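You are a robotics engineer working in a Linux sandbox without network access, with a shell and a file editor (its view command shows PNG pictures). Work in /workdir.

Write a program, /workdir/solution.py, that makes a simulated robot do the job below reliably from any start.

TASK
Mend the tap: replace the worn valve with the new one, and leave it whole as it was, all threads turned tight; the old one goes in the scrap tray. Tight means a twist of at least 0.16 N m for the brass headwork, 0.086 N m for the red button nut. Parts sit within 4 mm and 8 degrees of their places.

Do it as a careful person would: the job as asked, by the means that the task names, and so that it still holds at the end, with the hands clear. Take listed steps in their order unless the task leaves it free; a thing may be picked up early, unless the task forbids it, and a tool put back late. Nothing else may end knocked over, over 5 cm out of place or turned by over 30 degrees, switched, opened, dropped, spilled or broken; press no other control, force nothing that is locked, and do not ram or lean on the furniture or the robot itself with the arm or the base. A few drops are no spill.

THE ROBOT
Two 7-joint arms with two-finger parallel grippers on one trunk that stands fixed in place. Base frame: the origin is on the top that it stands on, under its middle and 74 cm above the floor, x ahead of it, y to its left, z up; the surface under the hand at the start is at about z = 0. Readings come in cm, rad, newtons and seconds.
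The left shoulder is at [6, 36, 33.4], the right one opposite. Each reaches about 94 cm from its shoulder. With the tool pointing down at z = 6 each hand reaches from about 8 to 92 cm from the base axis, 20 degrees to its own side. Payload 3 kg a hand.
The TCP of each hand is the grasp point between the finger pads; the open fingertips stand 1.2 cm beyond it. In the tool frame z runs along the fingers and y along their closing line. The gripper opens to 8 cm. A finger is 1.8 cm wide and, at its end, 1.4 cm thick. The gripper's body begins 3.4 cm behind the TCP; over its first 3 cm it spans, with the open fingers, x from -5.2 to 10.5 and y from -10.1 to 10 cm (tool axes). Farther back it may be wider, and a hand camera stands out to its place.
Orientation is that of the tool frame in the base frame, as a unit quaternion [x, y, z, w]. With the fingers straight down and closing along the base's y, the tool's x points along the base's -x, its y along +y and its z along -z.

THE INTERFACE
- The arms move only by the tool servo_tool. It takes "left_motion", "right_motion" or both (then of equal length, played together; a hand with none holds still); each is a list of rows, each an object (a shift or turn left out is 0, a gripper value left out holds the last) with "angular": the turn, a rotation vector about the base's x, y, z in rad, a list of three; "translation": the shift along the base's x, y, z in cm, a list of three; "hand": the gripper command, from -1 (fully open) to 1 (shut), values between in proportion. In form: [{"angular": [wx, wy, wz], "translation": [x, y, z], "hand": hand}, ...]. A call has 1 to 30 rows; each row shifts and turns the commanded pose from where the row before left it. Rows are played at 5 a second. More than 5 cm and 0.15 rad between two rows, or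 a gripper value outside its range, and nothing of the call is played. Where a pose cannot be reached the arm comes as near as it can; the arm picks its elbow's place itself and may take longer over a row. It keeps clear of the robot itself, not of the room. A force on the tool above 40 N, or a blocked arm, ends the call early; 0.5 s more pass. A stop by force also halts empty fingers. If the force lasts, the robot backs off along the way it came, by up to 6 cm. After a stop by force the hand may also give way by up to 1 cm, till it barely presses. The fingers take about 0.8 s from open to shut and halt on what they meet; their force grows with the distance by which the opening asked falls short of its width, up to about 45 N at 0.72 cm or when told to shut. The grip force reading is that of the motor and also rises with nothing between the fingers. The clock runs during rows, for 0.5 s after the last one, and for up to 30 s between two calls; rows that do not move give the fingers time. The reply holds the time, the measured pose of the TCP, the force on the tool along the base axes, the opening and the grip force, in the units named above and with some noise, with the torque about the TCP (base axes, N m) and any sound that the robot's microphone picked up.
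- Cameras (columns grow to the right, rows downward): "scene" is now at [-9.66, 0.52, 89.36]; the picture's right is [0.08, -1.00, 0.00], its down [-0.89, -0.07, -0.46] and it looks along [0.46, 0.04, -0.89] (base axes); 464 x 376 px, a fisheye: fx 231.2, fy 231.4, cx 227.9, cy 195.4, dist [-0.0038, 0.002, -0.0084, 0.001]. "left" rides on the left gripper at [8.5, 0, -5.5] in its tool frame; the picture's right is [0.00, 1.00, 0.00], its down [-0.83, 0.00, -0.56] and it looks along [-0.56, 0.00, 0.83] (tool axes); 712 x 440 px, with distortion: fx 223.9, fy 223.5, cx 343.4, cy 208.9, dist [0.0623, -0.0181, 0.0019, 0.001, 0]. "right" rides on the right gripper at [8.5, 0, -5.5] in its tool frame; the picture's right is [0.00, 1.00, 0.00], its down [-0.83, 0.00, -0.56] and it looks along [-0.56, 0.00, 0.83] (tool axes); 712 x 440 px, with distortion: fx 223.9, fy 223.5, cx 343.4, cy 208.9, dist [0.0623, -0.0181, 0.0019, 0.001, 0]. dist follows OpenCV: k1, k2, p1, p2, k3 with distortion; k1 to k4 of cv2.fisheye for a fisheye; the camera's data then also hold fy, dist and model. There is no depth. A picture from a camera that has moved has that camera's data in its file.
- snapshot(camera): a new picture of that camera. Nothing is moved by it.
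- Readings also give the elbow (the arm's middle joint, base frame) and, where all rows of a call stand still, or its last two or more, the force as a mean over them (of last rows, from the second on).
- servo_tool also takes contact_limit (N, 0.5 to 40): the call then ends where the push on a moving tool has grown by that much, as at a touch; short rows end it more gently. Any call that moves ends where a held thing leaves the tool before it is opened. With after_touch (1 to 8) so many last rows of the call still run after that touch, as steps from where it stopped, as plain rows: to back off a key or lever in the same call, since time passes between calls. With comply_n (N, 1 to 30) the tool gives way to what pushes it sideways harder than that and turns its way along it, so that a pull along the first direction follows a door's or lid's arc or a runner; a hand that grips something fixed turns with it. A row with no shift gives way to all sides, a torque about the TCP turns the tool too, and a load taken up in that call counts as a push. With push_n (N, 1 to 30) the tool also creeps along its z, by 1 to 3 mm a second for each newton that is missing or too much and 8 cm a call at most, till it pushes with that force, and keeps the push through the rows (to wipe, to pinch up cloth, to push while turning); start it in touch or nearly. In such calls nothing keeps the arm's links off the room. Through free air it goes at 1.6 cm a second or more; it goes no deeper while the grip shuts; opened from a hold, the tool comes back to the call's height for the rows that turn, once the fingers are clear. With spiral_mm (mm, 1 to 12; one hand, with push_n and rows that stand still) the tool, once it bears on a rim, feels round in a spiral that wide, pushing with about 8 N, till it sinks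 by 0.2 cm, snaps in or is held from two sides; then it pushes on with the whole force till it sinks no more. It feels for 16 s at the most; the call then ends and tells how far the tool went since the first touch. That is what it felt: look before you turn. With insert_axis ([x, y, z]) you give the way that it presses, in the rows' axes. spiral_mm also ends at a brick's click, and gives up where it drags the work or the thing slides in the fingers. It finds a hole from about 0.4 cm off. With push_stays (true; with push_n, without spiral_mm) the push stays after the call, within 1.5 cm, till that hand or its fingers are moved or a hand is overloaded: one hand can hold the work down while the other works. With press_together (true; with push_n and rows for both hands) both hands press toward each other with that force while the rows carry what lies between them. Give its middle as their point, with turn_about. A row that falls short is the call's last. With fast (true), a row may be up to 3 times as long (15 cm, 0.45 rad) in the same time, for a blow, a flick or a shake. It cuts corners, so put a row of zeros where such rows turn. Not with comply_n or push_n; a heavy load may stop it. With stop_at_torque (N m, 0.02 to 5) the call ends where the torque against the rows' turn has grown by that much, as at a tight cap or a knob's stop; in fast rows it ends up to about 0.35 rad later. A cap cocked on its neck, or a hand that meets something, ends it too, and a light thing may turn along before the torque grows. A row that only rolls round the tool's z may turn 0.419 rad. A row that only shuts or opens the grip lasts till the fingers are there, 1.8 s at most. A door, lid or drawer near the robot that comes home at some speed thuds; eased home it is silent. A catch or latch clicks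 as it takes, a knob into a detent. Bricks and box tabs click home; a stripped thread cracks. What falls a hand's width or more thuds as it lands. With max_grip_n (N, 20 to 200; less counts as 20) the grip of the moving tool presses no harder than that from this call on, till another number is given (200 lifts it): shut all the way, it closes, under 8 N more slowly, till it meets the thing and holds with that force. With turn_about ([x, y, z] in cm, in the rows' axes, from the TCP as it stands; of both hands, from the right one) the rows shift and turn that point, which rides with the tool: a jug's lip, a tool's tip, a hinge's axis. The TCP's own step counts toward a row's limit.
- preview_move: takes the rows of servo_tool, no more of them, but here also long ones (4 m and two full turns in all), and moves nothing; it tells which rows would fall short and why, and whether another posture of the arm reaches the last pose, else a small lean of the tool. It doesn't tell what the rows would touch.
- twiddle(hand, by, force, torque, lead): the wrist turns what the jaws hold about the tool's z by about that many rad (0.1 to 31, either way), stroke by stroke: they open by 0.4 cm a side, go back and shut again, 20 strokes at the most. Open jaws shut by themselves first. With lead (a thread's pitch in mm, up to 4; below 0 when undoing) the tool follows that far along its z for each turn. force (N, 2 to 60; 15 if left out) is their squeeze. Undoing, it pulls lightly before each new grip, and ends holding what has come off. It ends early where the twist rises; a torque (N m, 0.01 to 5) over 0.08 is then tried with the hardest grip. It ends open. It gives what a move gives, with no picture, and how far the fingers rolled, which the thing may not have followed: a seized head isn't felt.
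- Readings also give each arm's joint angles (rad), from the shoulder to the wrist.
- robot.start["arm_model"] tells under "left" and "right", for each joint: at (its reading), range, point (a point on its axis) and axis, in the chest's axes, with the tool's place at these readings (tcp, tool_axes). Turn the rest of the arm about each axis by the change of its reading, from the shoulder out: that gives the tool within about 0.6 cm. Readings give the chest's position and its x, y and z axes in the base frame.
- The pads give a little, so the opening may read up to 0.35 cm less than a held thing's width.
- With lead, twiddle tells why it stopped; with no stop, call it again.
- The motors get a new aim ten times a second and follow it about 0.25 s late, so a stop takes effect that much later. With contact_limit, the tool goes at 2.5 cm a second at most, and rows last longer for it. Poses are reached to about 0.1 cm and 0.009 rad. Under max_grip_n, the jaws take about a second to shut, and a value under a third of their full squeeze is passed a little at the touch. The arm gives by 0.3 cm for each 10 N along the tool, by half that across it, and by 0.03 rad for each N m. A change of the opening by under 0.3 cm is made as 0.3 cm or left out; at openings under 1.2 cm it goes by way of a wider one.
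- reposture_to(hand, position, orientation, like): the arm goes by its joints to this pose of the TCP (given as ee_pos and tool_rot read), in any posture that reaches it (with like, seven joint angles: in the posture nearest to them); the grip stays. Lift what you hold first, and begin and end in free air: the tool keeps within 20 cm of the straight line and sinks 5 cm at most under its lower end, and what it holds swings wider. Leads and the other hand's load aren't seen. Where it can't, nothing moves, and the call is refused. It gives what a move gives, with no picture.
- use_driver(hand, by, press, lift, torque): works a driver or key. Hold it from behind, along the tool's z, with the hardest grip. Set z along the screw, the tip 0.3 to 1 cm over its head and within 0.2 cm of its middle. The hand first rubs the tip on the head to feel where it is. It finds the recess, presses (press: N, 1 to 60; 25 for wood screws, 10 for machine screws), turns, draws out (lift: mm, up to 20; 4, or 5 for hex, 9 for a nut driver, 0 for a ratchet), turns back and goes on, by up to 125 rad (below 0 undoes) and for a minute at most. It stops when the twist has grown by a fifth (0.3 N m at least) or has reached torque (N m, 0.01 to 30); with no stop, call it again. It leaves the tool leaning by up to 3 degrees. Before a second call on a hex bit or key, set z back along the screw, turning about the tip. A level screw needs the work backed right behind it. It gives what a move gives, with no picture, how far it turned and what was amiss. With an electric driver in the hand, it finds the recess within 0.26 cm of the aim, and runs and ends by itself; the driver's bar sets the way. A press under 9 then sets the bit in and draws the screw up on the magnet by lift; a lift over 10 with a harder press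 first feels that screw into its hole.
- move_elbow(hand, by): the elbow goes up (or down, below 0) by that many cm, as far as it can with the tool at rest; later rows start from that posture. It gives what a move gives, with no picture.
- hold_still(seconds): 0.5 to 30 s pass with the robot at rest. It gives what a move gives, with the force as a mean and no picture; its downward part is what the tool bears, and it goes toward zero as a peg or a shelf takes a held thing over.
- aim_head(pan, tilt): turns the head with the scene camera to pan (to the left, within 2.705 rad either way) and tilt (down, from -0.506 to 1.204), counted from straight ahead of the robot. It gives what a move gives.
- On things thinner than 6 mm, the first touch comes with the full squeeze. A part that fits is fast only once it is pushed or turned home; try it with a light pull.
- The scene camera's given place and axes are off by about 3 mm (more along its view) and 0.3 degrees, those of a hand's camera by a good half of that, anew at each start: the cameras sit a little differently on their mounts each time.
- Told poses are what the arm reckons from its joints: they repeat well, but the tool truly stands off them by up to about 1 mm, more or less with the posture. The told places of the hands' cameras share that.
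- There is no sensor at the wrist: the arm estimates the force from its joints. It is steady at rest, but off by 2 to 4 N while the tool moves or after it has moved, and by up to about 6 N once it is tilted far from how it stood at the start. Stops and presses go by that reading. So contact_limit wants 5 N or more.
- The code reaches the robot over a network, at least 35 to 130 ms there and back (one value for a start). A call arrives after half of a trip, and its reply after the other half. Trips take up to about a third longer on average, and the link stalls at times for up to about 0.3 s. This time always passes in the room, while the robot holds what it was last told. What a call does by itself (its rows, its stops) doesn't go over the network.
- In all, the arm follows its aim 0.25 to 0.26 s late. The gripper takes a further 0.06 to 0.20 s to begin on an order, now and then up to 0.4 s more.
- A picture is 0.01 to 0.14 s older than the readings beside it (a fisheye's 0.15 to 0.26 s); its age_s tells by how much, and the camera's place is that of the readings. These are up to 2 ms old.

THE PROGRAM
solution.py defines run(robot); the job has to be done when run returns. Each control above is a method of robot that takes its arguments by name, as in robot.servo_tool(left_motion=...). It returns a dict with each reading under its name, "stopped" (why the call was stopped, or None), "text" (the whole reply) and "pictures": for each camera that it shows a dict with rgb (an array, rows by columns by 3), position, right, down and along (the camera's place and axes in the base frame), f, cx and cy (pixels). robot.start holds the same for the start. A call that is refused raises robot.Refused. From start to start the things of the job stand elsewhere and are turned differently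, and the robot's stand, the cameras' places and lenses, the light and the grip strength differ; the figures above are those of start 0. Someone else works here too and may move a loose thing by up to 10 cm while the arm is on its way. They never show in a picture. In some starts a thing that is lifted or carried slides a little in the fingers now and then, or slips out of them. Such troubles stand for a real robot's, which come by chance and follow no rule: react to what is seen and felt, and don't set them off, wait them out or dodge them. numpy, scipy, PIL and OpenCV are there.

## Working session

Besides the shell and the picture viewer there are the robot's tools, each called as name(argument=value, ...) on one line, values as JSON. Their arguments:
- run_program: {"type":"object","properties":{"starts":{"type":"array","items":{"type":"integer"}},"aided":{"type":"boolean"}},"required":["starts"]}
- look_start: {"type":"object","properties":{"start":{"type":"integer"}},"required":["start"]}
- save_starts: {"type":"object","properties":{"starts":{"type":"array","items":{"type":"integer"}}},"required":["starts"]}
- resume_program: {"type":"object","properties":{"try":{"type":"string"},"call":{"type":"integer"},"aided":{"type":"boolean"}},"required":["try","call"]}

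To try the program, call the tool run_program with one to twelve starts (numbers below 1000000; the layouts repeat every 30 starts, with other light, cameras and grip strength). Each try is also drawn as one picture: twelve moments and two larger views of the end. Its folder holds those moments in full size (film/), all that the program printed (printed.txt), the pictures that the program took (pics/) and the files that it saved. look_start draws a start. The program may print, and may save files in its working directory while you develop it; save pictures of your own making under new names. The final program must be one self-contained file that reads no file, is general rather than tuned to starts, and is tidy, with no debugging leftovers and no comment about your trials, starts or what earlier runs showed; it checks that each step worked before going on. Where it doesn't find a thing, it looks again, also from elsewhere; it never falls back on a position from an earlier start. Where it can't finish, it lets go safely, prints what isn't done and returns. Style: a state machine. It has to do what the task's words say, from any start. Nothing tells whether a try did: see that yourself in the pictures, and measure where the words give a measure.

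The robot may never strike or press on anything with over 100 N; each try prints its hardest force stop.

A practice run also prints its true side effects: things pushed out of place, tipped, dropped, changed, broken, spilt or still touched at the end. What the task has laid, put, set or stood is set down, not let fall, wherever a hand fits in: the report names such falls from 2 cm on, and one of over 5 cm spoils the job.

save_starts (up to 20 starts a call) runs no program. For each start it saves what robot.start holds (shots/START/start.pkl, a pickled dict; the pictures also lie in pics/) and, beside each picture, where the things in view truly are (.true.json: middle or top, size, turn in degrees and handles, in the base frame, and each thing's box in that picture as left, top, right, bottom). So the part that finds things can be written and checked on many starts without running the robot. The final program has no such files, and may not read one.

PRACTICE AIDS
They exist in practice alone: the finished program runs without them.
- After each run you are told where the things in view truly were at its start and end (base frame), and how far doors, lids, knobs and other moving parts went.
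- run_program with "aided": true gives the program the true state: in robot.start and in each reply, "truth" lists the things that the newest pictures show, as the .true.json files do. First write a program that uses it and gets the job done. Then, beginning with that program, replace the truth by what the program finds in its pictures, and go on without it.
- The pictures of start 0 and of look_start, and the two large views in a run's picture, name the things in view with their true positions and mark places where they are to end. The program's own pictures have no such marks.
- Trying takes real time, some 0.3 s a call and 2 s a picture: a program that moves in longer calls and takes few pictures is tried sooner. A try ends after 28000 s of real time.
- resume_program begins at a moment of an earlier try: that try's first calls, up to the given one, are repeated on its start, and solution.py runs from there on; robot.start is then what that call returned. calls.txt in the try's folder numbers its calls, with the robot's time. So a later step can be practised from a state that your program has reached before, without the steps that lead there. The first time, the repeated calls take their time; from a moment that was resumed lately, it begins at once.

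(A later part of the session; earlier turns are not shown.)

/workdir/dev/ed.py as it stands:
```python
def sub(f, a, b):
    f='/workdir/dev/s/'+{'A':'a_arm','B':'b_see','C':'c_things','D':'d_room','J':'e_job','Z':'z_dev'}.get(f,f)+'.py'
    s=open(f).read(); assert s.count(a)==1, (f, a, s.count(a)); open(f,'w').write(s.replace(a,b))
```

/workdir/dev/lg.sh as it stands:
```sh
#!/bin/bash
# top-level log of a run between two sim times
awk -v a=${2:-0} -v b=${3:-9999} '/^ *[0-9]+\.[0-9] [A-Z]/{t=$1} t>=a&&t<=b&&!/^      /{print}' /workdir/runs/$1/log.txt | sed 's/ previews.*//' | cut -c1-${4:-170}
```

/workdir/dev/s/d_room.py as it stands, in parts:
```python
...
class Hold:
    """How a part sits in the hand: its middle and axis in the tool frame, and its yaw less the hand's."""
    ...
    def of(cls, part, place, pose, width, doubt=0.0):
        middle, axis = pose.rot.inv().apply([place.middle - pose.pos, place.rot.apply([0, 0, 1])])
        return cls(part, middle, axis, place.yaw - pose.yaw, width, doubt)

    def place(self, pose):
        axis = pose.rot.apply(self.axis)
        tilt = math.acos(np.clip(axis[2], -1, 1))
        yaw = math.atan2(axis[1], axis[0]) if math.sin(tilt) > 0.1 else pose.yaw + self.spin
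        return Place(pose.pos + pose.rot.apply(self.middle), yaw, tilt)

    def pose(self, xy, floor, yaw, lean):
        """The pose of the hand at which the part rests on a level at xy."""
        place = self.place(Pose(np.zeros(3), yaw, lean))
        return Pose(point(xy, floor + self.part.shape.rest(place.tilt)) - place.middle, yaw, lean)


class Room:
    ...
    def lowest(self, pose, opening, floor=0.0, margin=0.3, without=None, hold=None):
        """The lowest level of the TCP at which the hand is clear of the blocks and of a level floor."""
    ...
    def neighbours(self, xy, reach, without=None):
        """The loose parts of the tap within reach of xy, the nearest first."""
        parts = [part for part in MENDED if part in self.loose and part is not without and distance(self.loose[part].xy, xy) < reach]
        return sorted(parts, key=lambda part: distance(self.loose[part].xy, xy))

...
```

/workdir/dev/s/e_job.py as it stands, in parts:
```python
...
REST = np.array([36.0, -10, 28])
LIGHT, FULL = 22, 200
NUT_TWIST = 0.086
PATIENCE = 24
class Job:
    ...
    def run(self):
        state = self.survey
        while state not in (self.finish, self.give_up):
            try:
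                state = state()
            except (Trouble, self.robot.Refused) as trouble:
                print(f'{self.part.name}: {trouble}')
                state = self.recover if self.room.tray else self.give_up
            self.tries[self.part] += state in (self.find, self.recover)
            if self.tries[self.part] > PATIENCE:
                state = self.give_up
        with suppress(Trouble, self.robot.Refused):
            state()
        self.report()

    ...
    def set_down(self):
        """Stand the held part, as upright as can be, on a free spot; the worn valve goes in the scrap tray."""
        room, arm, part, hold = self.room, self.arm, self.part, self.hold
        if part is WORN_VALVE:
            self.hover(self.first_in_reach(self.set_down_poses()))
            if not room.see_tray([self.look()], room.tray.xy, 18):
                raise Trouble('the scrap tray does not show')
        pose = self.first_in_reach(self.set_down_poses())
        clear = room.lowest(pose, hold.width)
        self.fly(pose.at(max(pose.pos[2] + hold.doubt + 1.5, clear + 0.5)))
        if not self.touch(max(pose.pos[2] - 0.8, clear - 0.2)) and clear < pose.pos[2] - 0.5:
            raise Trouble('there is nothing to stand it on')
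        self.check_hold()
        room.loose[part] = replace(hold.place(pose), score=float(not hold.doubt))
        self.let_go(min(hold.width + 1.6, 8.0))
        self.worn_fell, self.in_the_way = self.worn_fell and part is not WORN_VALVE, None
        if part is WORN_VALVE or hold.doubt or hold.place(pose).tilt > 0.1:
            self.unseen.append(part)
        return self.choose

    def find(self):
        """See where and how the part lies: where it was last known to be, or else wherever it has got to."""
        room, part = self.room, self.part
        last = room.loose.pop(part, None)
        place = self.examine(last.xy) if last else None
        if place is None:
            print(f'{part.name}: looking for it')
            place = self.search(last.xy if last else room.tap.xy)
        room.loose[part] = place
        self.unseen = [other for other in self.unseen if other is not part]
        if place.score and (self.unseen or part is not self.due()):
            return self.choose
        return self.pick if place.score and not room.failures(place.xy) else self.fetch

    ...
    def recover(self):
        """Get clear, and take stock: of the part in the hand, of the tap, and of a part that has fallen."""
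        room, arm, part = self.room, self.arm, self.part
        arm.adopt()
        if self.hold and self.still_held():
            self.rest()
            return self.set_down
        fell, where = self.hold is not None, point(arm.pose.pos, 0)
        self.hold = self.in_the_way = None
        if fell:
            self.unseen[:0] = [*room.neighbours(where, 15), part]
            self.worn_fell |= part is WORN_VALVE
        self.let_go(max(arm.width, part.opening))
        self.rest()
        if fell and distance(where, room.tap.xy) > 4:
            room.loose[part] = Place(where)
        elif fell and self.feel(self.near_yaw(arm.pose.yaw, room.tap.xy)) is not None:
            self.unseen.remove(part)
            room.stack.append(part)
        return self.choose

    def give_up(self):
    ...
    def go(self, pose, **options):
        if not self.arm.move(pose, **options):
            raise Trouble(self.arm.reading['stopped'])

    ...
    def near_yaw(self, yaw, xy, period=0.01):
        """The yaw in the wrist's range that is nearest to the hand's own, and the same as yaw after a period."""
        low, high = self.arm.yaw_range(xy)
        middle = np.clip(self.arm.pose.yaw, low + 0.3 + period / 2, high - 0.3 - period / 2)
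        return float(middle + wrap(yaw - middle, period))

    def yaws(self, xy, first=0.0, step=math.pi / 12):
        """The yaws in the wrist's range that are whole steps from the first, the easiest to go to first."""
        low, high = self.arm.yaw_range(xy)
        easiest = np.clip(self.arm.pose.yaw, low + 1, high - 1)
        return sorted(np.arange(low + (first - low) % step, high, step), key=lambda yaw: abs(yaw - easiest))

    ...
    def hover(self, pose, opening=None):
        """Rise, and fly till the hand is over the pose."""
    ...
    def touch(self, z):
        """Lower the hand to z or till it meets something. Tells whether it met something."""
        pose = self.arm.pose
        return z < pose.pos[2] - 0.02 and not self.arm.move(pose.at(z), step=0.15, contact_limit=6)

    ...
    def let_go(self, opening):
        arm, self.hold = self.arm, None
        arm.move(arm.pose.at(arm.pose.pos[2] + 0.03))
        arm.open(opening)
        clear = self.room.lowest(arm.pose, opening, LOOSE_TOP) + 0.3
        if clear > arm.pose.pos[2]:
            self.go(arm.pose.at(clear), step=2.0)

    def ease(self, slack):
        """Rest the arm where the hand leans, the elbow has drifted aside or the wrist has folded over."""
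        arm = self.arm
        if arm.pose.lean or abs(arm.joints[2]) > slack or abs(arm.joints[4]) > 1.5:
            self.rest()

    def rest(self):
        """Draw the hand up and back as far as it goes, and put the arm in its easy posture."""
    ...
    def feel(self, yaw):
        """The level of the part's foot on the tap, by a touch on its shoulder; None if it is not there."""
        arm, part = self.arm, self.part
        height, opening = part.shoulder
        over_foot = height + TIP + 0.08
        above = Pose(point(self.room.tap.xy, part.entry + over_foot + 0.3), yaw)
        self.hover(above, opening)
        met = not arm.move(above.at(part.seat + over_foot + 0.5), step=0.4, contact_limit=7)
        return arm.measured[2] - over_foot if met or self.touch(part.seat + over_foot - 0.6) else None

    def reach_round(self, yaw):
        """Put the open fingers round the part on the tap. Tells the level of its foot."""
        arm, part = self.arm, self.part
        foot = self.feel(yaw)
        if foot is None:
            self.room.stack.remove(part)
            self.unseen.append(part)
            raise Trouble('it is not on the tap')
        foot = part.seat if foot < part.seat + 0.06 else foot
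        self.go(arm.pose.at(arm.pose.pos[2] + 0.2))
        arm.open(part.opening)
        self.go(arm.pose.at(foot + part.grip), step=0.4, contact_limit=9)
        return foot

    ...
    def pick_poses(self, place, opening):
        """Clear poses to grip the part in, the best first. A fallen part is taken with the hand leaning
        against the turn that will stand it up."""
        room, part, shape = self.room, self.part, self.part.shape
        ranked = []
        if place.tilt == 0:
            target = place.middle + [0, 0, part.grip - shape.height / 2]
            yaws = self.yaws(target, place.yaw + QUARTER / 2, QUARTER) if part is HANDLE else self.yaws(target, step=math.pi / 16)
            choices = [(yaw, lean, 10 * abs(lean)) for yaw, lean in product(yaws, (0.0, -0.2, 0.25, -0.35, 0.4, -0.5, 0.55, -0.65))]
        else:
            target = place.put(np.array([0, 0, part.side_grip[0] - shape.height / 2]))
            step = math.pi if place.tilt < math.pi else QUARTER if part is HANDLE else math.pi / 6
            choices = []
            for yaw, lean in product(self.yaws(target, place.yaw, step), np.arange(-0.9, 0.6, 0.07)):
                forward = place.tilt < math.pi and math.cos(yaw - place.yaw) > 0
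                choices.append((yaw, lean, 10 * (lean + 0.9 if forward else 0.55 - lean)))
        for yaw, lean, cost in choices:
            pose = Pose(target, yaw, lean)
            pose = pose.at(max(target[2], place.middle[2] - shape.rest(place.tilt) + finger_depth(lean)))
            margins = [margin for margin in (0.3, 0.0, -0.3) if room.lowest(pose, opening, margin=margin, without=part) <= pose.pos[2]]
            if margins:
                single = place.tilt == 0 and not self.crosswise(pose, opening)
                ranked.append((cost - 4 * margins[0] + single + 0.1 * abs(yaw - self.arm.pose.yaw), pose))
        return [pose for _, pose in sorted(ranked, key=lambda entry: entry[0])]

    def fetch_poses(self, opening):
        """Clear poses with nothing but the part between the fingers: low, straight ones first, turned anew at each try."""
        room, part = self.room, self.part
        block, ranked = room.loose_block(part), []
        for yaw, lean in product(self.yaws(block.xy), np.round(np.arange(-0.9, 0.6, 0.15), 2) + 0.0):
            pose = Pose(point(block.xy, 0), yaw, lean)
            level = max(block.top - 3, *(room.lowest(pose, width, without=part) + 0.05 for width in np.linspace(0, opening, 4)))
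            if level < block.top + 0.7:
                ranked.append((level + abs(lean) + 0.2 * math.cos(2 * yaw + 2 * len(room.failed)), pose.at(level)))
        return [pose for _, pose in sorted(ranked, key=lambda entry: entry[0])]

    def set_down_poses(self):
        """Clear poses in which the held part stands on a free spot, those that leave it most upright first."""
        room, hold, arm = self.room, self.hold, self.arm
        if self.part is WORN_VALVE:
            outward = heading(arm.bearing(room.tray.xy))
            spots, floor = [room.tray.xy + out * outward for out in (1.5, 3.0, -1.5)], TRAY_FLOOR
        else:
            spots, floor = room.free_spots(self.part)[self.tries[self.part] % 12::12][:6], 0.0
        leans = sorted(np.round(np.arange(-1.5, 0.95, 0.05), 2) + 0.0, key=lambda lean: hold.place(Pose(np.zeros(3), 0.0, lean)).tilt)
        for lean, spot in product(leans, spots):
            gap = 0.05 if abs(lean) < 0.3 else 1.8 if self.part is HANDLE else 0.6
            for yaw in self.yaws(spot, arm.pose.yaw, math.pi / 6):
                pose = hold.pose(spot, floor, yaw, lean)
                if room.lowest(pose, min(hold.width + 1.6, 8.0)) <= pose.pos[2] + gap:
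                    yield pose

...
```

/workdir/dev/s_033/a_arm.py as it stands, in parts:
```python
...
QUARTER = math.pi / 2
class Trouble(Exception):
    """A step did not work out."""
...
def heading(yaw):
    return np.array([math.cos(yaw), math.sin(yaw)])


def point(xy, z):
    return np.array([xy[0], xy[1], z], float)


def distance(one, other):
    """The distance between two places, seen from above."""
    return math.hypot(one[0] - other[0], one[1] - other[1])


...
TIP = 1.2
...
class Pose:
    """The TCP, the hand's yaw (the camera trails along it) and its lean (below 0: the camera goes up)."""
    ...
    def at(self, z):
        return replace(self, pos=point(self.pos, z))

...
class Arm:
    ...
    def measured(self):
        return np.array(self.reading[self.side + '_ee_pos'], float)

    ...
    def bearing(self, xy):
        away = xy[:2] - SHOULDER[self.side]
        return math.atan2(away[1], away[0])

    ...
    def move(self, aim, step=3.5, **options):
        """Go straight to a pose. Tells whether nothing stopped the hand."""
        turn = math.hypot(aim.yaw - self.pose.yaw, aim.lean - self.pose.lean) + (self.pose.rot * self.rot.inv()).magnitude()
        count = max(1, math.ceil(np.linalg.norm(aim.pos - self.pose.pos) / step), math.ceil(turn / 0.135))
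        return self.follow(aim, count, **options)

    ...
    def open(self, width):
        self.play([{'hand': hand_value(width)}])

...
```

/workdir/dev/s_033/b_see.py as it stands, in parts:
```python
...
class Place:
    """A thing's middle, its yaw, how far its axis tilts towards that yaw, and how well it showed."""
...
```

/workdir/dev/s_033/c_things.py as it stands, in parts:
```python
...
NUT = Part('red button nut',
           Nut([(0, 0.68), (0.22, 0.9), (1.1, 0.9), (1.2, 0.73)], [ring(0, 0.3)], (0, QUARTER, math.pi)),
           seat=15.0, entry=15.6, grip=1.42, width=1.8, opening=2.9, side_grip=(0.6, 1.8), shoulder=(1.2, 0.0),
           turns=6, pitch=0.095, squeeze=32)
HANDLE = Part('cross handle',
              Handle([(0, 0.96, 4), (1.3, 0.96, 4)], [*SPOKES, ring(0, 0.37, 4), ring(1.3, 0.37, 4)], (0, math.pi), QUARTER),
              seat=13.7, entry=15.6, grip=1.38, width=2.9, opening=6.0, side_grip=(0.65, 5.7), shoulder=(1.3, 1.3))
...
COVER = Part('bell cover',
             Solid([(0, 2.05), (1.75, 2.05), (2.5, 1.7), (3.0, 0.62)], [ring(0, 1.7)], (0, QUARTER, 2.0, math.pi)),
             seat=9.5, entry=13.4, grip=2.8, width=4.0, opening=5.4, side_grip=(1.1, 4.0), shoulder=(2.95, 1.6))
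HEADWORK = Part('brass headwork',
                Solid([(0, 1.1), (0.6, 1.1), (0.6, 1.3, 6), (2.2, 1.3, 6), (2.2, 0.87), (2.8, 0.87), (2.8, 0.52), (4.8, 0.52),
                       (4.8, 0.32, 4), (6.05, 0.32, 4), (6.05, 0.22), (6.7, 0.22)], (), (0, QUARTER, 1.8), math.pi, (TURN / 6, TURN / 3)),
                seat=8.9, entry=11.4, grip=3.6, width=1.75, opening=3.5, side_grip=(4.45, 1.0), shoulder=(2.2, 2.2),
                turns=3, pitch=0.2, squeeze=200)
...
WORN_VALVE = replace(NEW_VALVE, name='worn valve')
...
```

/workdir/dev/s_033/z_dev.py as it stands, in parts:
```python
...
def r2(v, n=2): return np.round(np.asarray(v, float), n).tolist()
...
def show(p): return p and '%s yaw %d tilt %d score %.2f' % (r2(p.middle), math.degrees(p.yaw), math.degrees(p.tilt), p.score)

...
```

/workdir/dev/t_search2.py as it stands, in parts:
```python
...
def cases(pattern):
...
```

```bash
cd /workdir; cat > /tmp/e1.py <<'E'
exec(open('/workdir/dev/ed.py').read())
sub('J', """        if fell:
            self.unseen[:0] = [*room.neighbours(where, 15), part]
            self.worn_fell |= part is WORN_VALVE
        self.let_go(max(arm.width, part.opening))
        self.rest()
        if fell and distance(where, room.tap.xy) > 4:
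            room.loose[part] = Place(where)
        elif fell and self.feel(self.near_yaw(arm.pose.yaw, room.tap.xy)) is not None:
            self.unseen.remove(part)
            room.stack.append(part)
        return self.choose
""", """        if fell and distance(where, room.tap.xy) < 4:
            room.stack.append(part)
        elif fell:
            self.unseen[:0] = [*room.neighbours(where, 15), part]
            room.loose[part] = Place(where)
        self.worn_fell |= fell and part is WORN_VALVE
        self.let_go(max(arm.width, part.opening))
        self.rest()
        return self.choose
""")
sub('J', '''"""Get clear, and take stock: of the part in the hand, of the tap, and of a part that has fallen."""''',
'''"""Get clear, and take stock. A part that fell over the tap counts as on it till a touch tells otherwise;
        one that fell elsewhere is looked for, and so are those that it may have hit."""''')
sub('J', '''        """The level of the part's foot on the tap, by a touch on its shoulder; None if it is not there."""
        arm, part = self.arm, self.part
        height, opening = part.shoulder
        over_foot = height + TIP + 0.08
        above = Pose(point(self.room.tap.xy, part.entry + over_foot + 0.3), yaw)
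        self.hover(above, opening)
        met = not arm.move(above.at(part.seat + over_foot + 0.5), step=0.4, contact_limit=7)
        return arm.measured[2] - over_foot if met or self.touch(part.seat + over_foot - 0.6) else None
''', '''        """The level of the part's foot on the tap, by a touch on its shoulder."""
        room, arm, part = self.room, self.arm, self.part
        height, opening = part.shoulder
        over_foot, above = height + TIP + 0.08, Pose(point(room.tap.xy, OVER_TAP), yaw)
        if arm.pose.pos[2] < OVER_TAP:
            self.go(arm.pose.at(OVER_TAP))
        self.hover(above, opening)
        met = not arm.move(above.at(part.seat + over_foot + 0.5), step=0.4, contact_limit=7)
        if not (met or self.touch(part.seat + over_foot - 0.6)):
            room.stack.remove(part)
            self.unseen += [*room.neighbours(room.tap.xy, 15), part]
            raise Trouble('it is not on the tap')
        if arm.measured[2] - over_foot > part.entry + 1:
            raise Trouble('something else is on the tap')
        return arm.measured[2] - over_foot
''')
sub('J', """        foot = self.feel(yaw)
        if foot is None:
            self.room.stack.remove(part)
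            self.unseen.append(part)
            raise Trouble('it is not on the tap')
""", """        foot = self.feel(yaw)
""")
sub('J', """        room, part = self.room, self.part
        foot = self.feel(self.arm.pose.yaw)
        if foot is None:
            room.stack.remove(part)
            self.unseen.append(part)
            raise Trouble('it is not on the tap')
        if foot > part.seat + 0.17:
""", """        if self.feel(self.arm.pose.yaw) > self.part.seat + 0.17:
""")
sub('J', "LIGHT, FULL = 22, 200\n", "OVER_TAP = 18.5\nLIGHT, FULL = 22, 200\n")
sub('J', """                print(f'{self.part.name}: {trouble}')
""", """                print(f'{self.part.name}: {trouble}')
                self.tries[self.part] += PATIENCE // 4 * ('passed its limit' in str(trouble))
""")
sub('J', """        room, arm, part, hold = self.room, self.arm, self.part, self.hold
        if part is WORN_VALVE:
            self.hover(""", """        room, arm, part, hold = self.room, self.arm, self.part, self.hold
        self.ease(1.5)
        if part is WORN_VALVE:
            self.hover(""")
sub('J', """        leans = sorted(np.round(np.arange(-1.5, 0.95, 0.05), 2) + 0.0, key=lambda lean: hold.place(Pose(np.zeros(3), 0.0, lean)).tilt)
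        for lean, spot in product(leans, spots):
            gap = 0.05 if abs(lean) < 0.3 else 1.8 if self.part is HANDLE else 0.6
""", """
        def askew(lean):
            tilt = hold.place(Pose(np.zeros(3), 0.0, lean)).tilt
            topples = self.part is COVER and tilt > 0.7 and all(abs(tilt - face - 0.04) > 0.03 for face in COVER.shape.tilts)
            return tilt + topples

        for lean, spot in product(sorted(np.round(np.arange(-1.5, 0.95, 0.05), 2) + 0.0, key=askew), spots):
            gap = 0.05 if abs(lean) < 0.3 else {COVER: 0.05, HANDLE: 1.8}.get(self.part, 0.6)
""")
sub('J', '''"""Clear poses in which the held part stands on a free spot, those that leave it most upright first."""''',
'''"""Clear poses in which the held part stands on a free spot, those that leave it most upright first.
        The cover rolls over onto its dome unless it is laid down squarely on one of its faces."""''')
sub('C', "(0, QUARTER, 2.0, math.pi))", "(0, QUARTER, 2.02, math.pi))")
sub('J', """                ranked.append((cost - 4 * margins[0] + single + 0.1 * abs(yaw - self.arm.pose.yaw), pose))
""", """                cramped = max(0.0, lean * math.cos(yaw - self.arm.bearing(target)))
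                ranked.append((cost - 4 * margins[0] + single + 3 * cramped + 0.1 * abs(yaw - self.arm.pose.yaw), pose))
""")
E
python3 /tmp/e1.py; cat > /tmp/v3.py <<'E'
exec(open('/workdir/dev/t_search2.py').read())
class A(Arm):
    def __init__(s): s.side='right'; s.pose=Pose(REST,0.5)
def job(room,part):
    j=Job.__new__(Job); j.room=room; j.arm=A(); j.part=part; j.tries=Counter(); return j
P=lambda ps:[(r2(p.pos),round(float(p.yaw),2),round(float(p.lean),2)) for p in ps[:2]]
if __name__=='__main__':
  for c,room,part,views,earlier,t in cases('034_start70*'):
    if part is not HEADWORK: continue
    j=job(room,part); room.loose[part]=pl=Place(np.array([39.59,-13.53,1.0]),math.radians(357),1.8)
    print(show(room.tray), P(j.pick_poses(pl,2.8)), P(j.fetch_poses(8.0)))
    for yaw in np.arange(-1.6,1.7,0.26): print(round(yaw,2),[round(room.lowest(Pose(point(pl.xy,0),yaw),w,without=part),1) for w in np.linspace(0,8,4)])
    j.part=COVER; room.loose[COVER]=pl=Place(np.array([50,-28,1.5]),0,math.pi); room.bare=np.array([[50,-30.],[52,-30]]); ps=j.pick_poses(pl,5.8); print(P(ps))
    j.hold=Hold.of(COVER,pl,ps[0],4.0); del room.loose[COVER]; p=next(j.set_down_poses()); print(P([p]),math.degrees(j.hold.place(p).tilt))
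    break
E
python3 /tmp/v3.py
```

```text
[35.05, -21.51, 2.5] yaw 97 tilt 0 score 0.53 [] []
-1.6 [np.float64(3.8), np.float64(3.8), np.float64(1.3), np.float64(1.3)]
-1.34 [np.float64(3.8), np.float64(3.8), np.float64(3.8), np.float64(3.8)]
-1.08 [np.float64(3.8), np.float64(3.8), np.float64(3.8), np.float64(3.8)]
-0.82 [np.float64(3.8), np.float64(3.8), np.float64(3.8), np.float64(3.8)]
-0.56 [np.float64(3.8), np.float64(3.8), np.float64(3.8), np.float64(1.7)]
-0.3 [np.float64(3.8), np.float64(3.8), np.float64(3.8), np.float64(1.7)]
-0.04 [np.float64(3.8), np.float64(3.8), np.float64(3.8), np.float64(3.8)]
0.22 [np.float64(3.8), np.float64(3.8), np.float64(3.8), np.float64(3.8)]
0.48 [np.float64(3.8), np.float64(3.8), np.float64(3.8), np.float64(3.8)]
0.74 [np.float64(3.8), np.float64(3.8), np.float64(3.8), np.float64(1.3)]
1.0 [np.float64(3.8), np.float64(3.8), np.float64(3.8), np.float64(1.3)]
1.26 [np.float64(3.8), np.float64(3.8), np.float64(1.3), np.float64(1.3)]
1.52 [np.float64(3.8), np.float64(3.8), np.float64(1.3), np.float64(1.3)]
[([50.0, -28.0, 1.9], 2.09, 0.57), ([50.0, -28.0, 1.9], 1.57, 0.57)]
[([50.35, -29.81, 2.08], 0.5, -0.95)] 92.91041514011495
```

```bash
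cd /workdir; cat > /tmp/e1.py <<'E'
exec(open('/workdir/dev/ed.py').read())
sub('J', """        for yaw, lean in product(self.yaws(block.xy), np.round(np.arange(-0.9, 0.6, 0.15), 2) + 0.0):
            pose = Pose(point(block.xy, 0), yaw, lean)
            level = max(block.top - 3, *(room.lowest(pose, width, without=part) + 0.05 for width in np.linspace(0, opening, 4)))
            if level < block.top + 0.7:
                ranked.append((level + abs(lean) + 0.2 * math.cos(2 * yaw + 2 * len(room.failed)), pose.at(level)))
""", """        for yaw, lean, aside in product(self.yaws(block.xy), (0.0, -0.25, 0.25, -0.5, 0.5, -0.7, -0.9), (0.0, -0.7, 0.7)):
            pose = Pose(point(block.xy + (aside - 0.6 * lean) * heading(yaw), 0), yaw, lean)
            level = max(block.top - 3, *(room.lowest(pose, width, margin=0.1, without=part) + 0.05 for width in np.linspace(0, opening, 4)))
            if level < block.top + 0.7:
                ranked.append((level + abs(lean) + abs(aside) + 0.2 * math.cos(2 * yaw + 2 * len(room.failed)), pose.at(level)))
""")
E
python3 /tmp/e1.py; cat > /tmp/v4.py <<'E'
__name__='x'; exec(open('/tmp/v3.py').read())
for pat,pt,pl in (('034_start70*',HEADWORK,Place(np.array([39.59,-13.53,1.0]),math.radians(357),1.8)),('033_start62*',HANDLE,Place(np.array([45.5,19.9,0.65]),math.radians(-41))),('034_start67*',NUT,Place(np.array([41.4,25.6,0.9]),math.radians(104),QUARTER))):
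  for c,room,part,views,earlier,t in cases(pat):
    if part is not pt: continue
    j=job(room,part); room.loose[part]=pl; t0=time.time()
    print(pat, show(room.tub), P(j.fetch_poses(min(max(2 * part.shape.radius, part.shape.height) + 2.2, 8.0))), time.time()-t0)
    break
E
python3 /tmp/v4.py; dev/lg.sh 034_start67 0 200 140 | grep examine
```

```text
034_start70* [63.2, 7.45, 9.0] yaw 0 tilt 0 score 0.43 [([39.59, -13.53, 1.33], 1.57, 0.0), ([39.59, -12.83, 1.33], 1.57, 0.0)] 4.940106153488159
033_start62* [58.44, 17.2, 9.0] yaw 0 tilt 0 score 0.47 [] 4.105512380599976
   examine [25.9, 8.2] -> None | true [41.4, 25.6, 0.9] yaw 104.0 tilt 90
   examine [41.1, 25.2] -> None | true [41.4, 25.6, 0.9] yaw 104.0 tilt 90Traceback (most recent call last):
  File "/tmp/v4.py", line 3, in <module>
    for c,room,part,views,earlier,t in cases(pat):
                                       ~~~~~^^^^^
  File "<string>", line 17, in cases
    return self._map_async(func, iterable, mapstar, chunksize).get()
           ~~~~~~~~~~~~~~~~~~~~~~~~~~~~~~~~~~~~~~~~~~~~~~~~~~~~~~~^^
    raise self._value
    put(task)
    ~~~^^^^^^
    self._send_bytes(_ForkingPickler.dumps(obj))
                     ~~~~~~~~~~~~~~~~~~~~~^^^^^
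    cls(buf, protocol).dump(obj)
    ~~~~~~~~~~~~~~~~~~~~~~~^^^^^
_pickle.PicklingError: Can't pickle <function prep at 0x7f6ccab937e0>: import of module 'x' failed
```

```bash
cd /workdir; wc -l dev/s/*.py; cat dev/mk2.sh; cat dev/s/x3.py
```

```text
  183 dev/s/a_arm.py
  164 dev/s/b_see.py
  185 dev/s/c_things.py
  221 dev/s/d_room.py
  716 dev/s/e_job.py
   44 dev/s/x1.py
   31 dev/s/x2.py
   32 dev/s/x3.py
   46 dev/s/x4.py
   80 dev/s/z_dev.py
 1702 total
#!/bin/bash
cd /workdir/dev/s; cat a_arm.py b_see.py c_things.py d_room.py e_job.py "$@" > /workdir/solution.py; python3 -m py_compile /workdir/solution.py && wc -l /workdir/solution.py

# ---- experiment: drops anywhere on the way ----
_hover = Job.hover
RNG = DROP = None
def rng(s):
    global RNG, DROP
    if RNG is None:
        RNG = np.random.default_rng(int(1000 * abs(s.robot.start['right_ee_pos'][0] + s.robot.start['right_ee_pos'][1])))
        cases = [(p, st) for p in (NUT, HANDLE, COLLAR, COVER, HEADWORK) for st in ('set_down', 'fit')] + [(WORN_VALVE, 'set_down'), (NEW_VALVE, 'fit')]
        DROP = [cases[i] for i in RNG.choice(len(cases), 3, replace=False)]
    return RNG
def hover(s, pose, opening=None):
    arm, r = s.arm, rng(s)
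    case = (s.part, s.robot.state.rsplit('_', 1)[0])
    if s.hold and case in DROP and distance(arm.pose.pos, pose.pos) > 8:
        DROP.remove(case)
        level = s.flight_level(pose)
        if arm.pose.pos[2] < level: s.go(arm.pose.at(level))
        share = r.uniform(0.0, 1.0)
        mid = Pose(point(arm.pose.pos + share * (pose.pos - arm.pose.pos), level), arm.pose.yaw + share * (pose.yaw - arm.pose.yaw), arm.pose.lean)
        s.go(mid)
        tipped = replace(mid, lean=-r.uniform(0.0, 0.45))
        if arm.reaches([tipped]) and s.room.lowest(tipped, 8.0, hold=s.hold) < level: s.go(tipped)
        log('   INJECTED DROP', s.part.name, r2(arm.pose.pos), 'lean %.2f' % arm.pose.lean)
        arm.open(min(8, s.hold.width + 2)); arm.shut(LIGHT)
        raise Trouble('injected drop')
    return _hover(s, pose, opening)
Job.hover = hover
_th = Job.tighten_headwork
def th(s):
    out = _th(s); k = int(rng(s).integers(0, 3)); s.square_yaw += k * math.pi / 3; log('   INJECTED square error', k * 60); return out
Job.tighten_headwork = th
```

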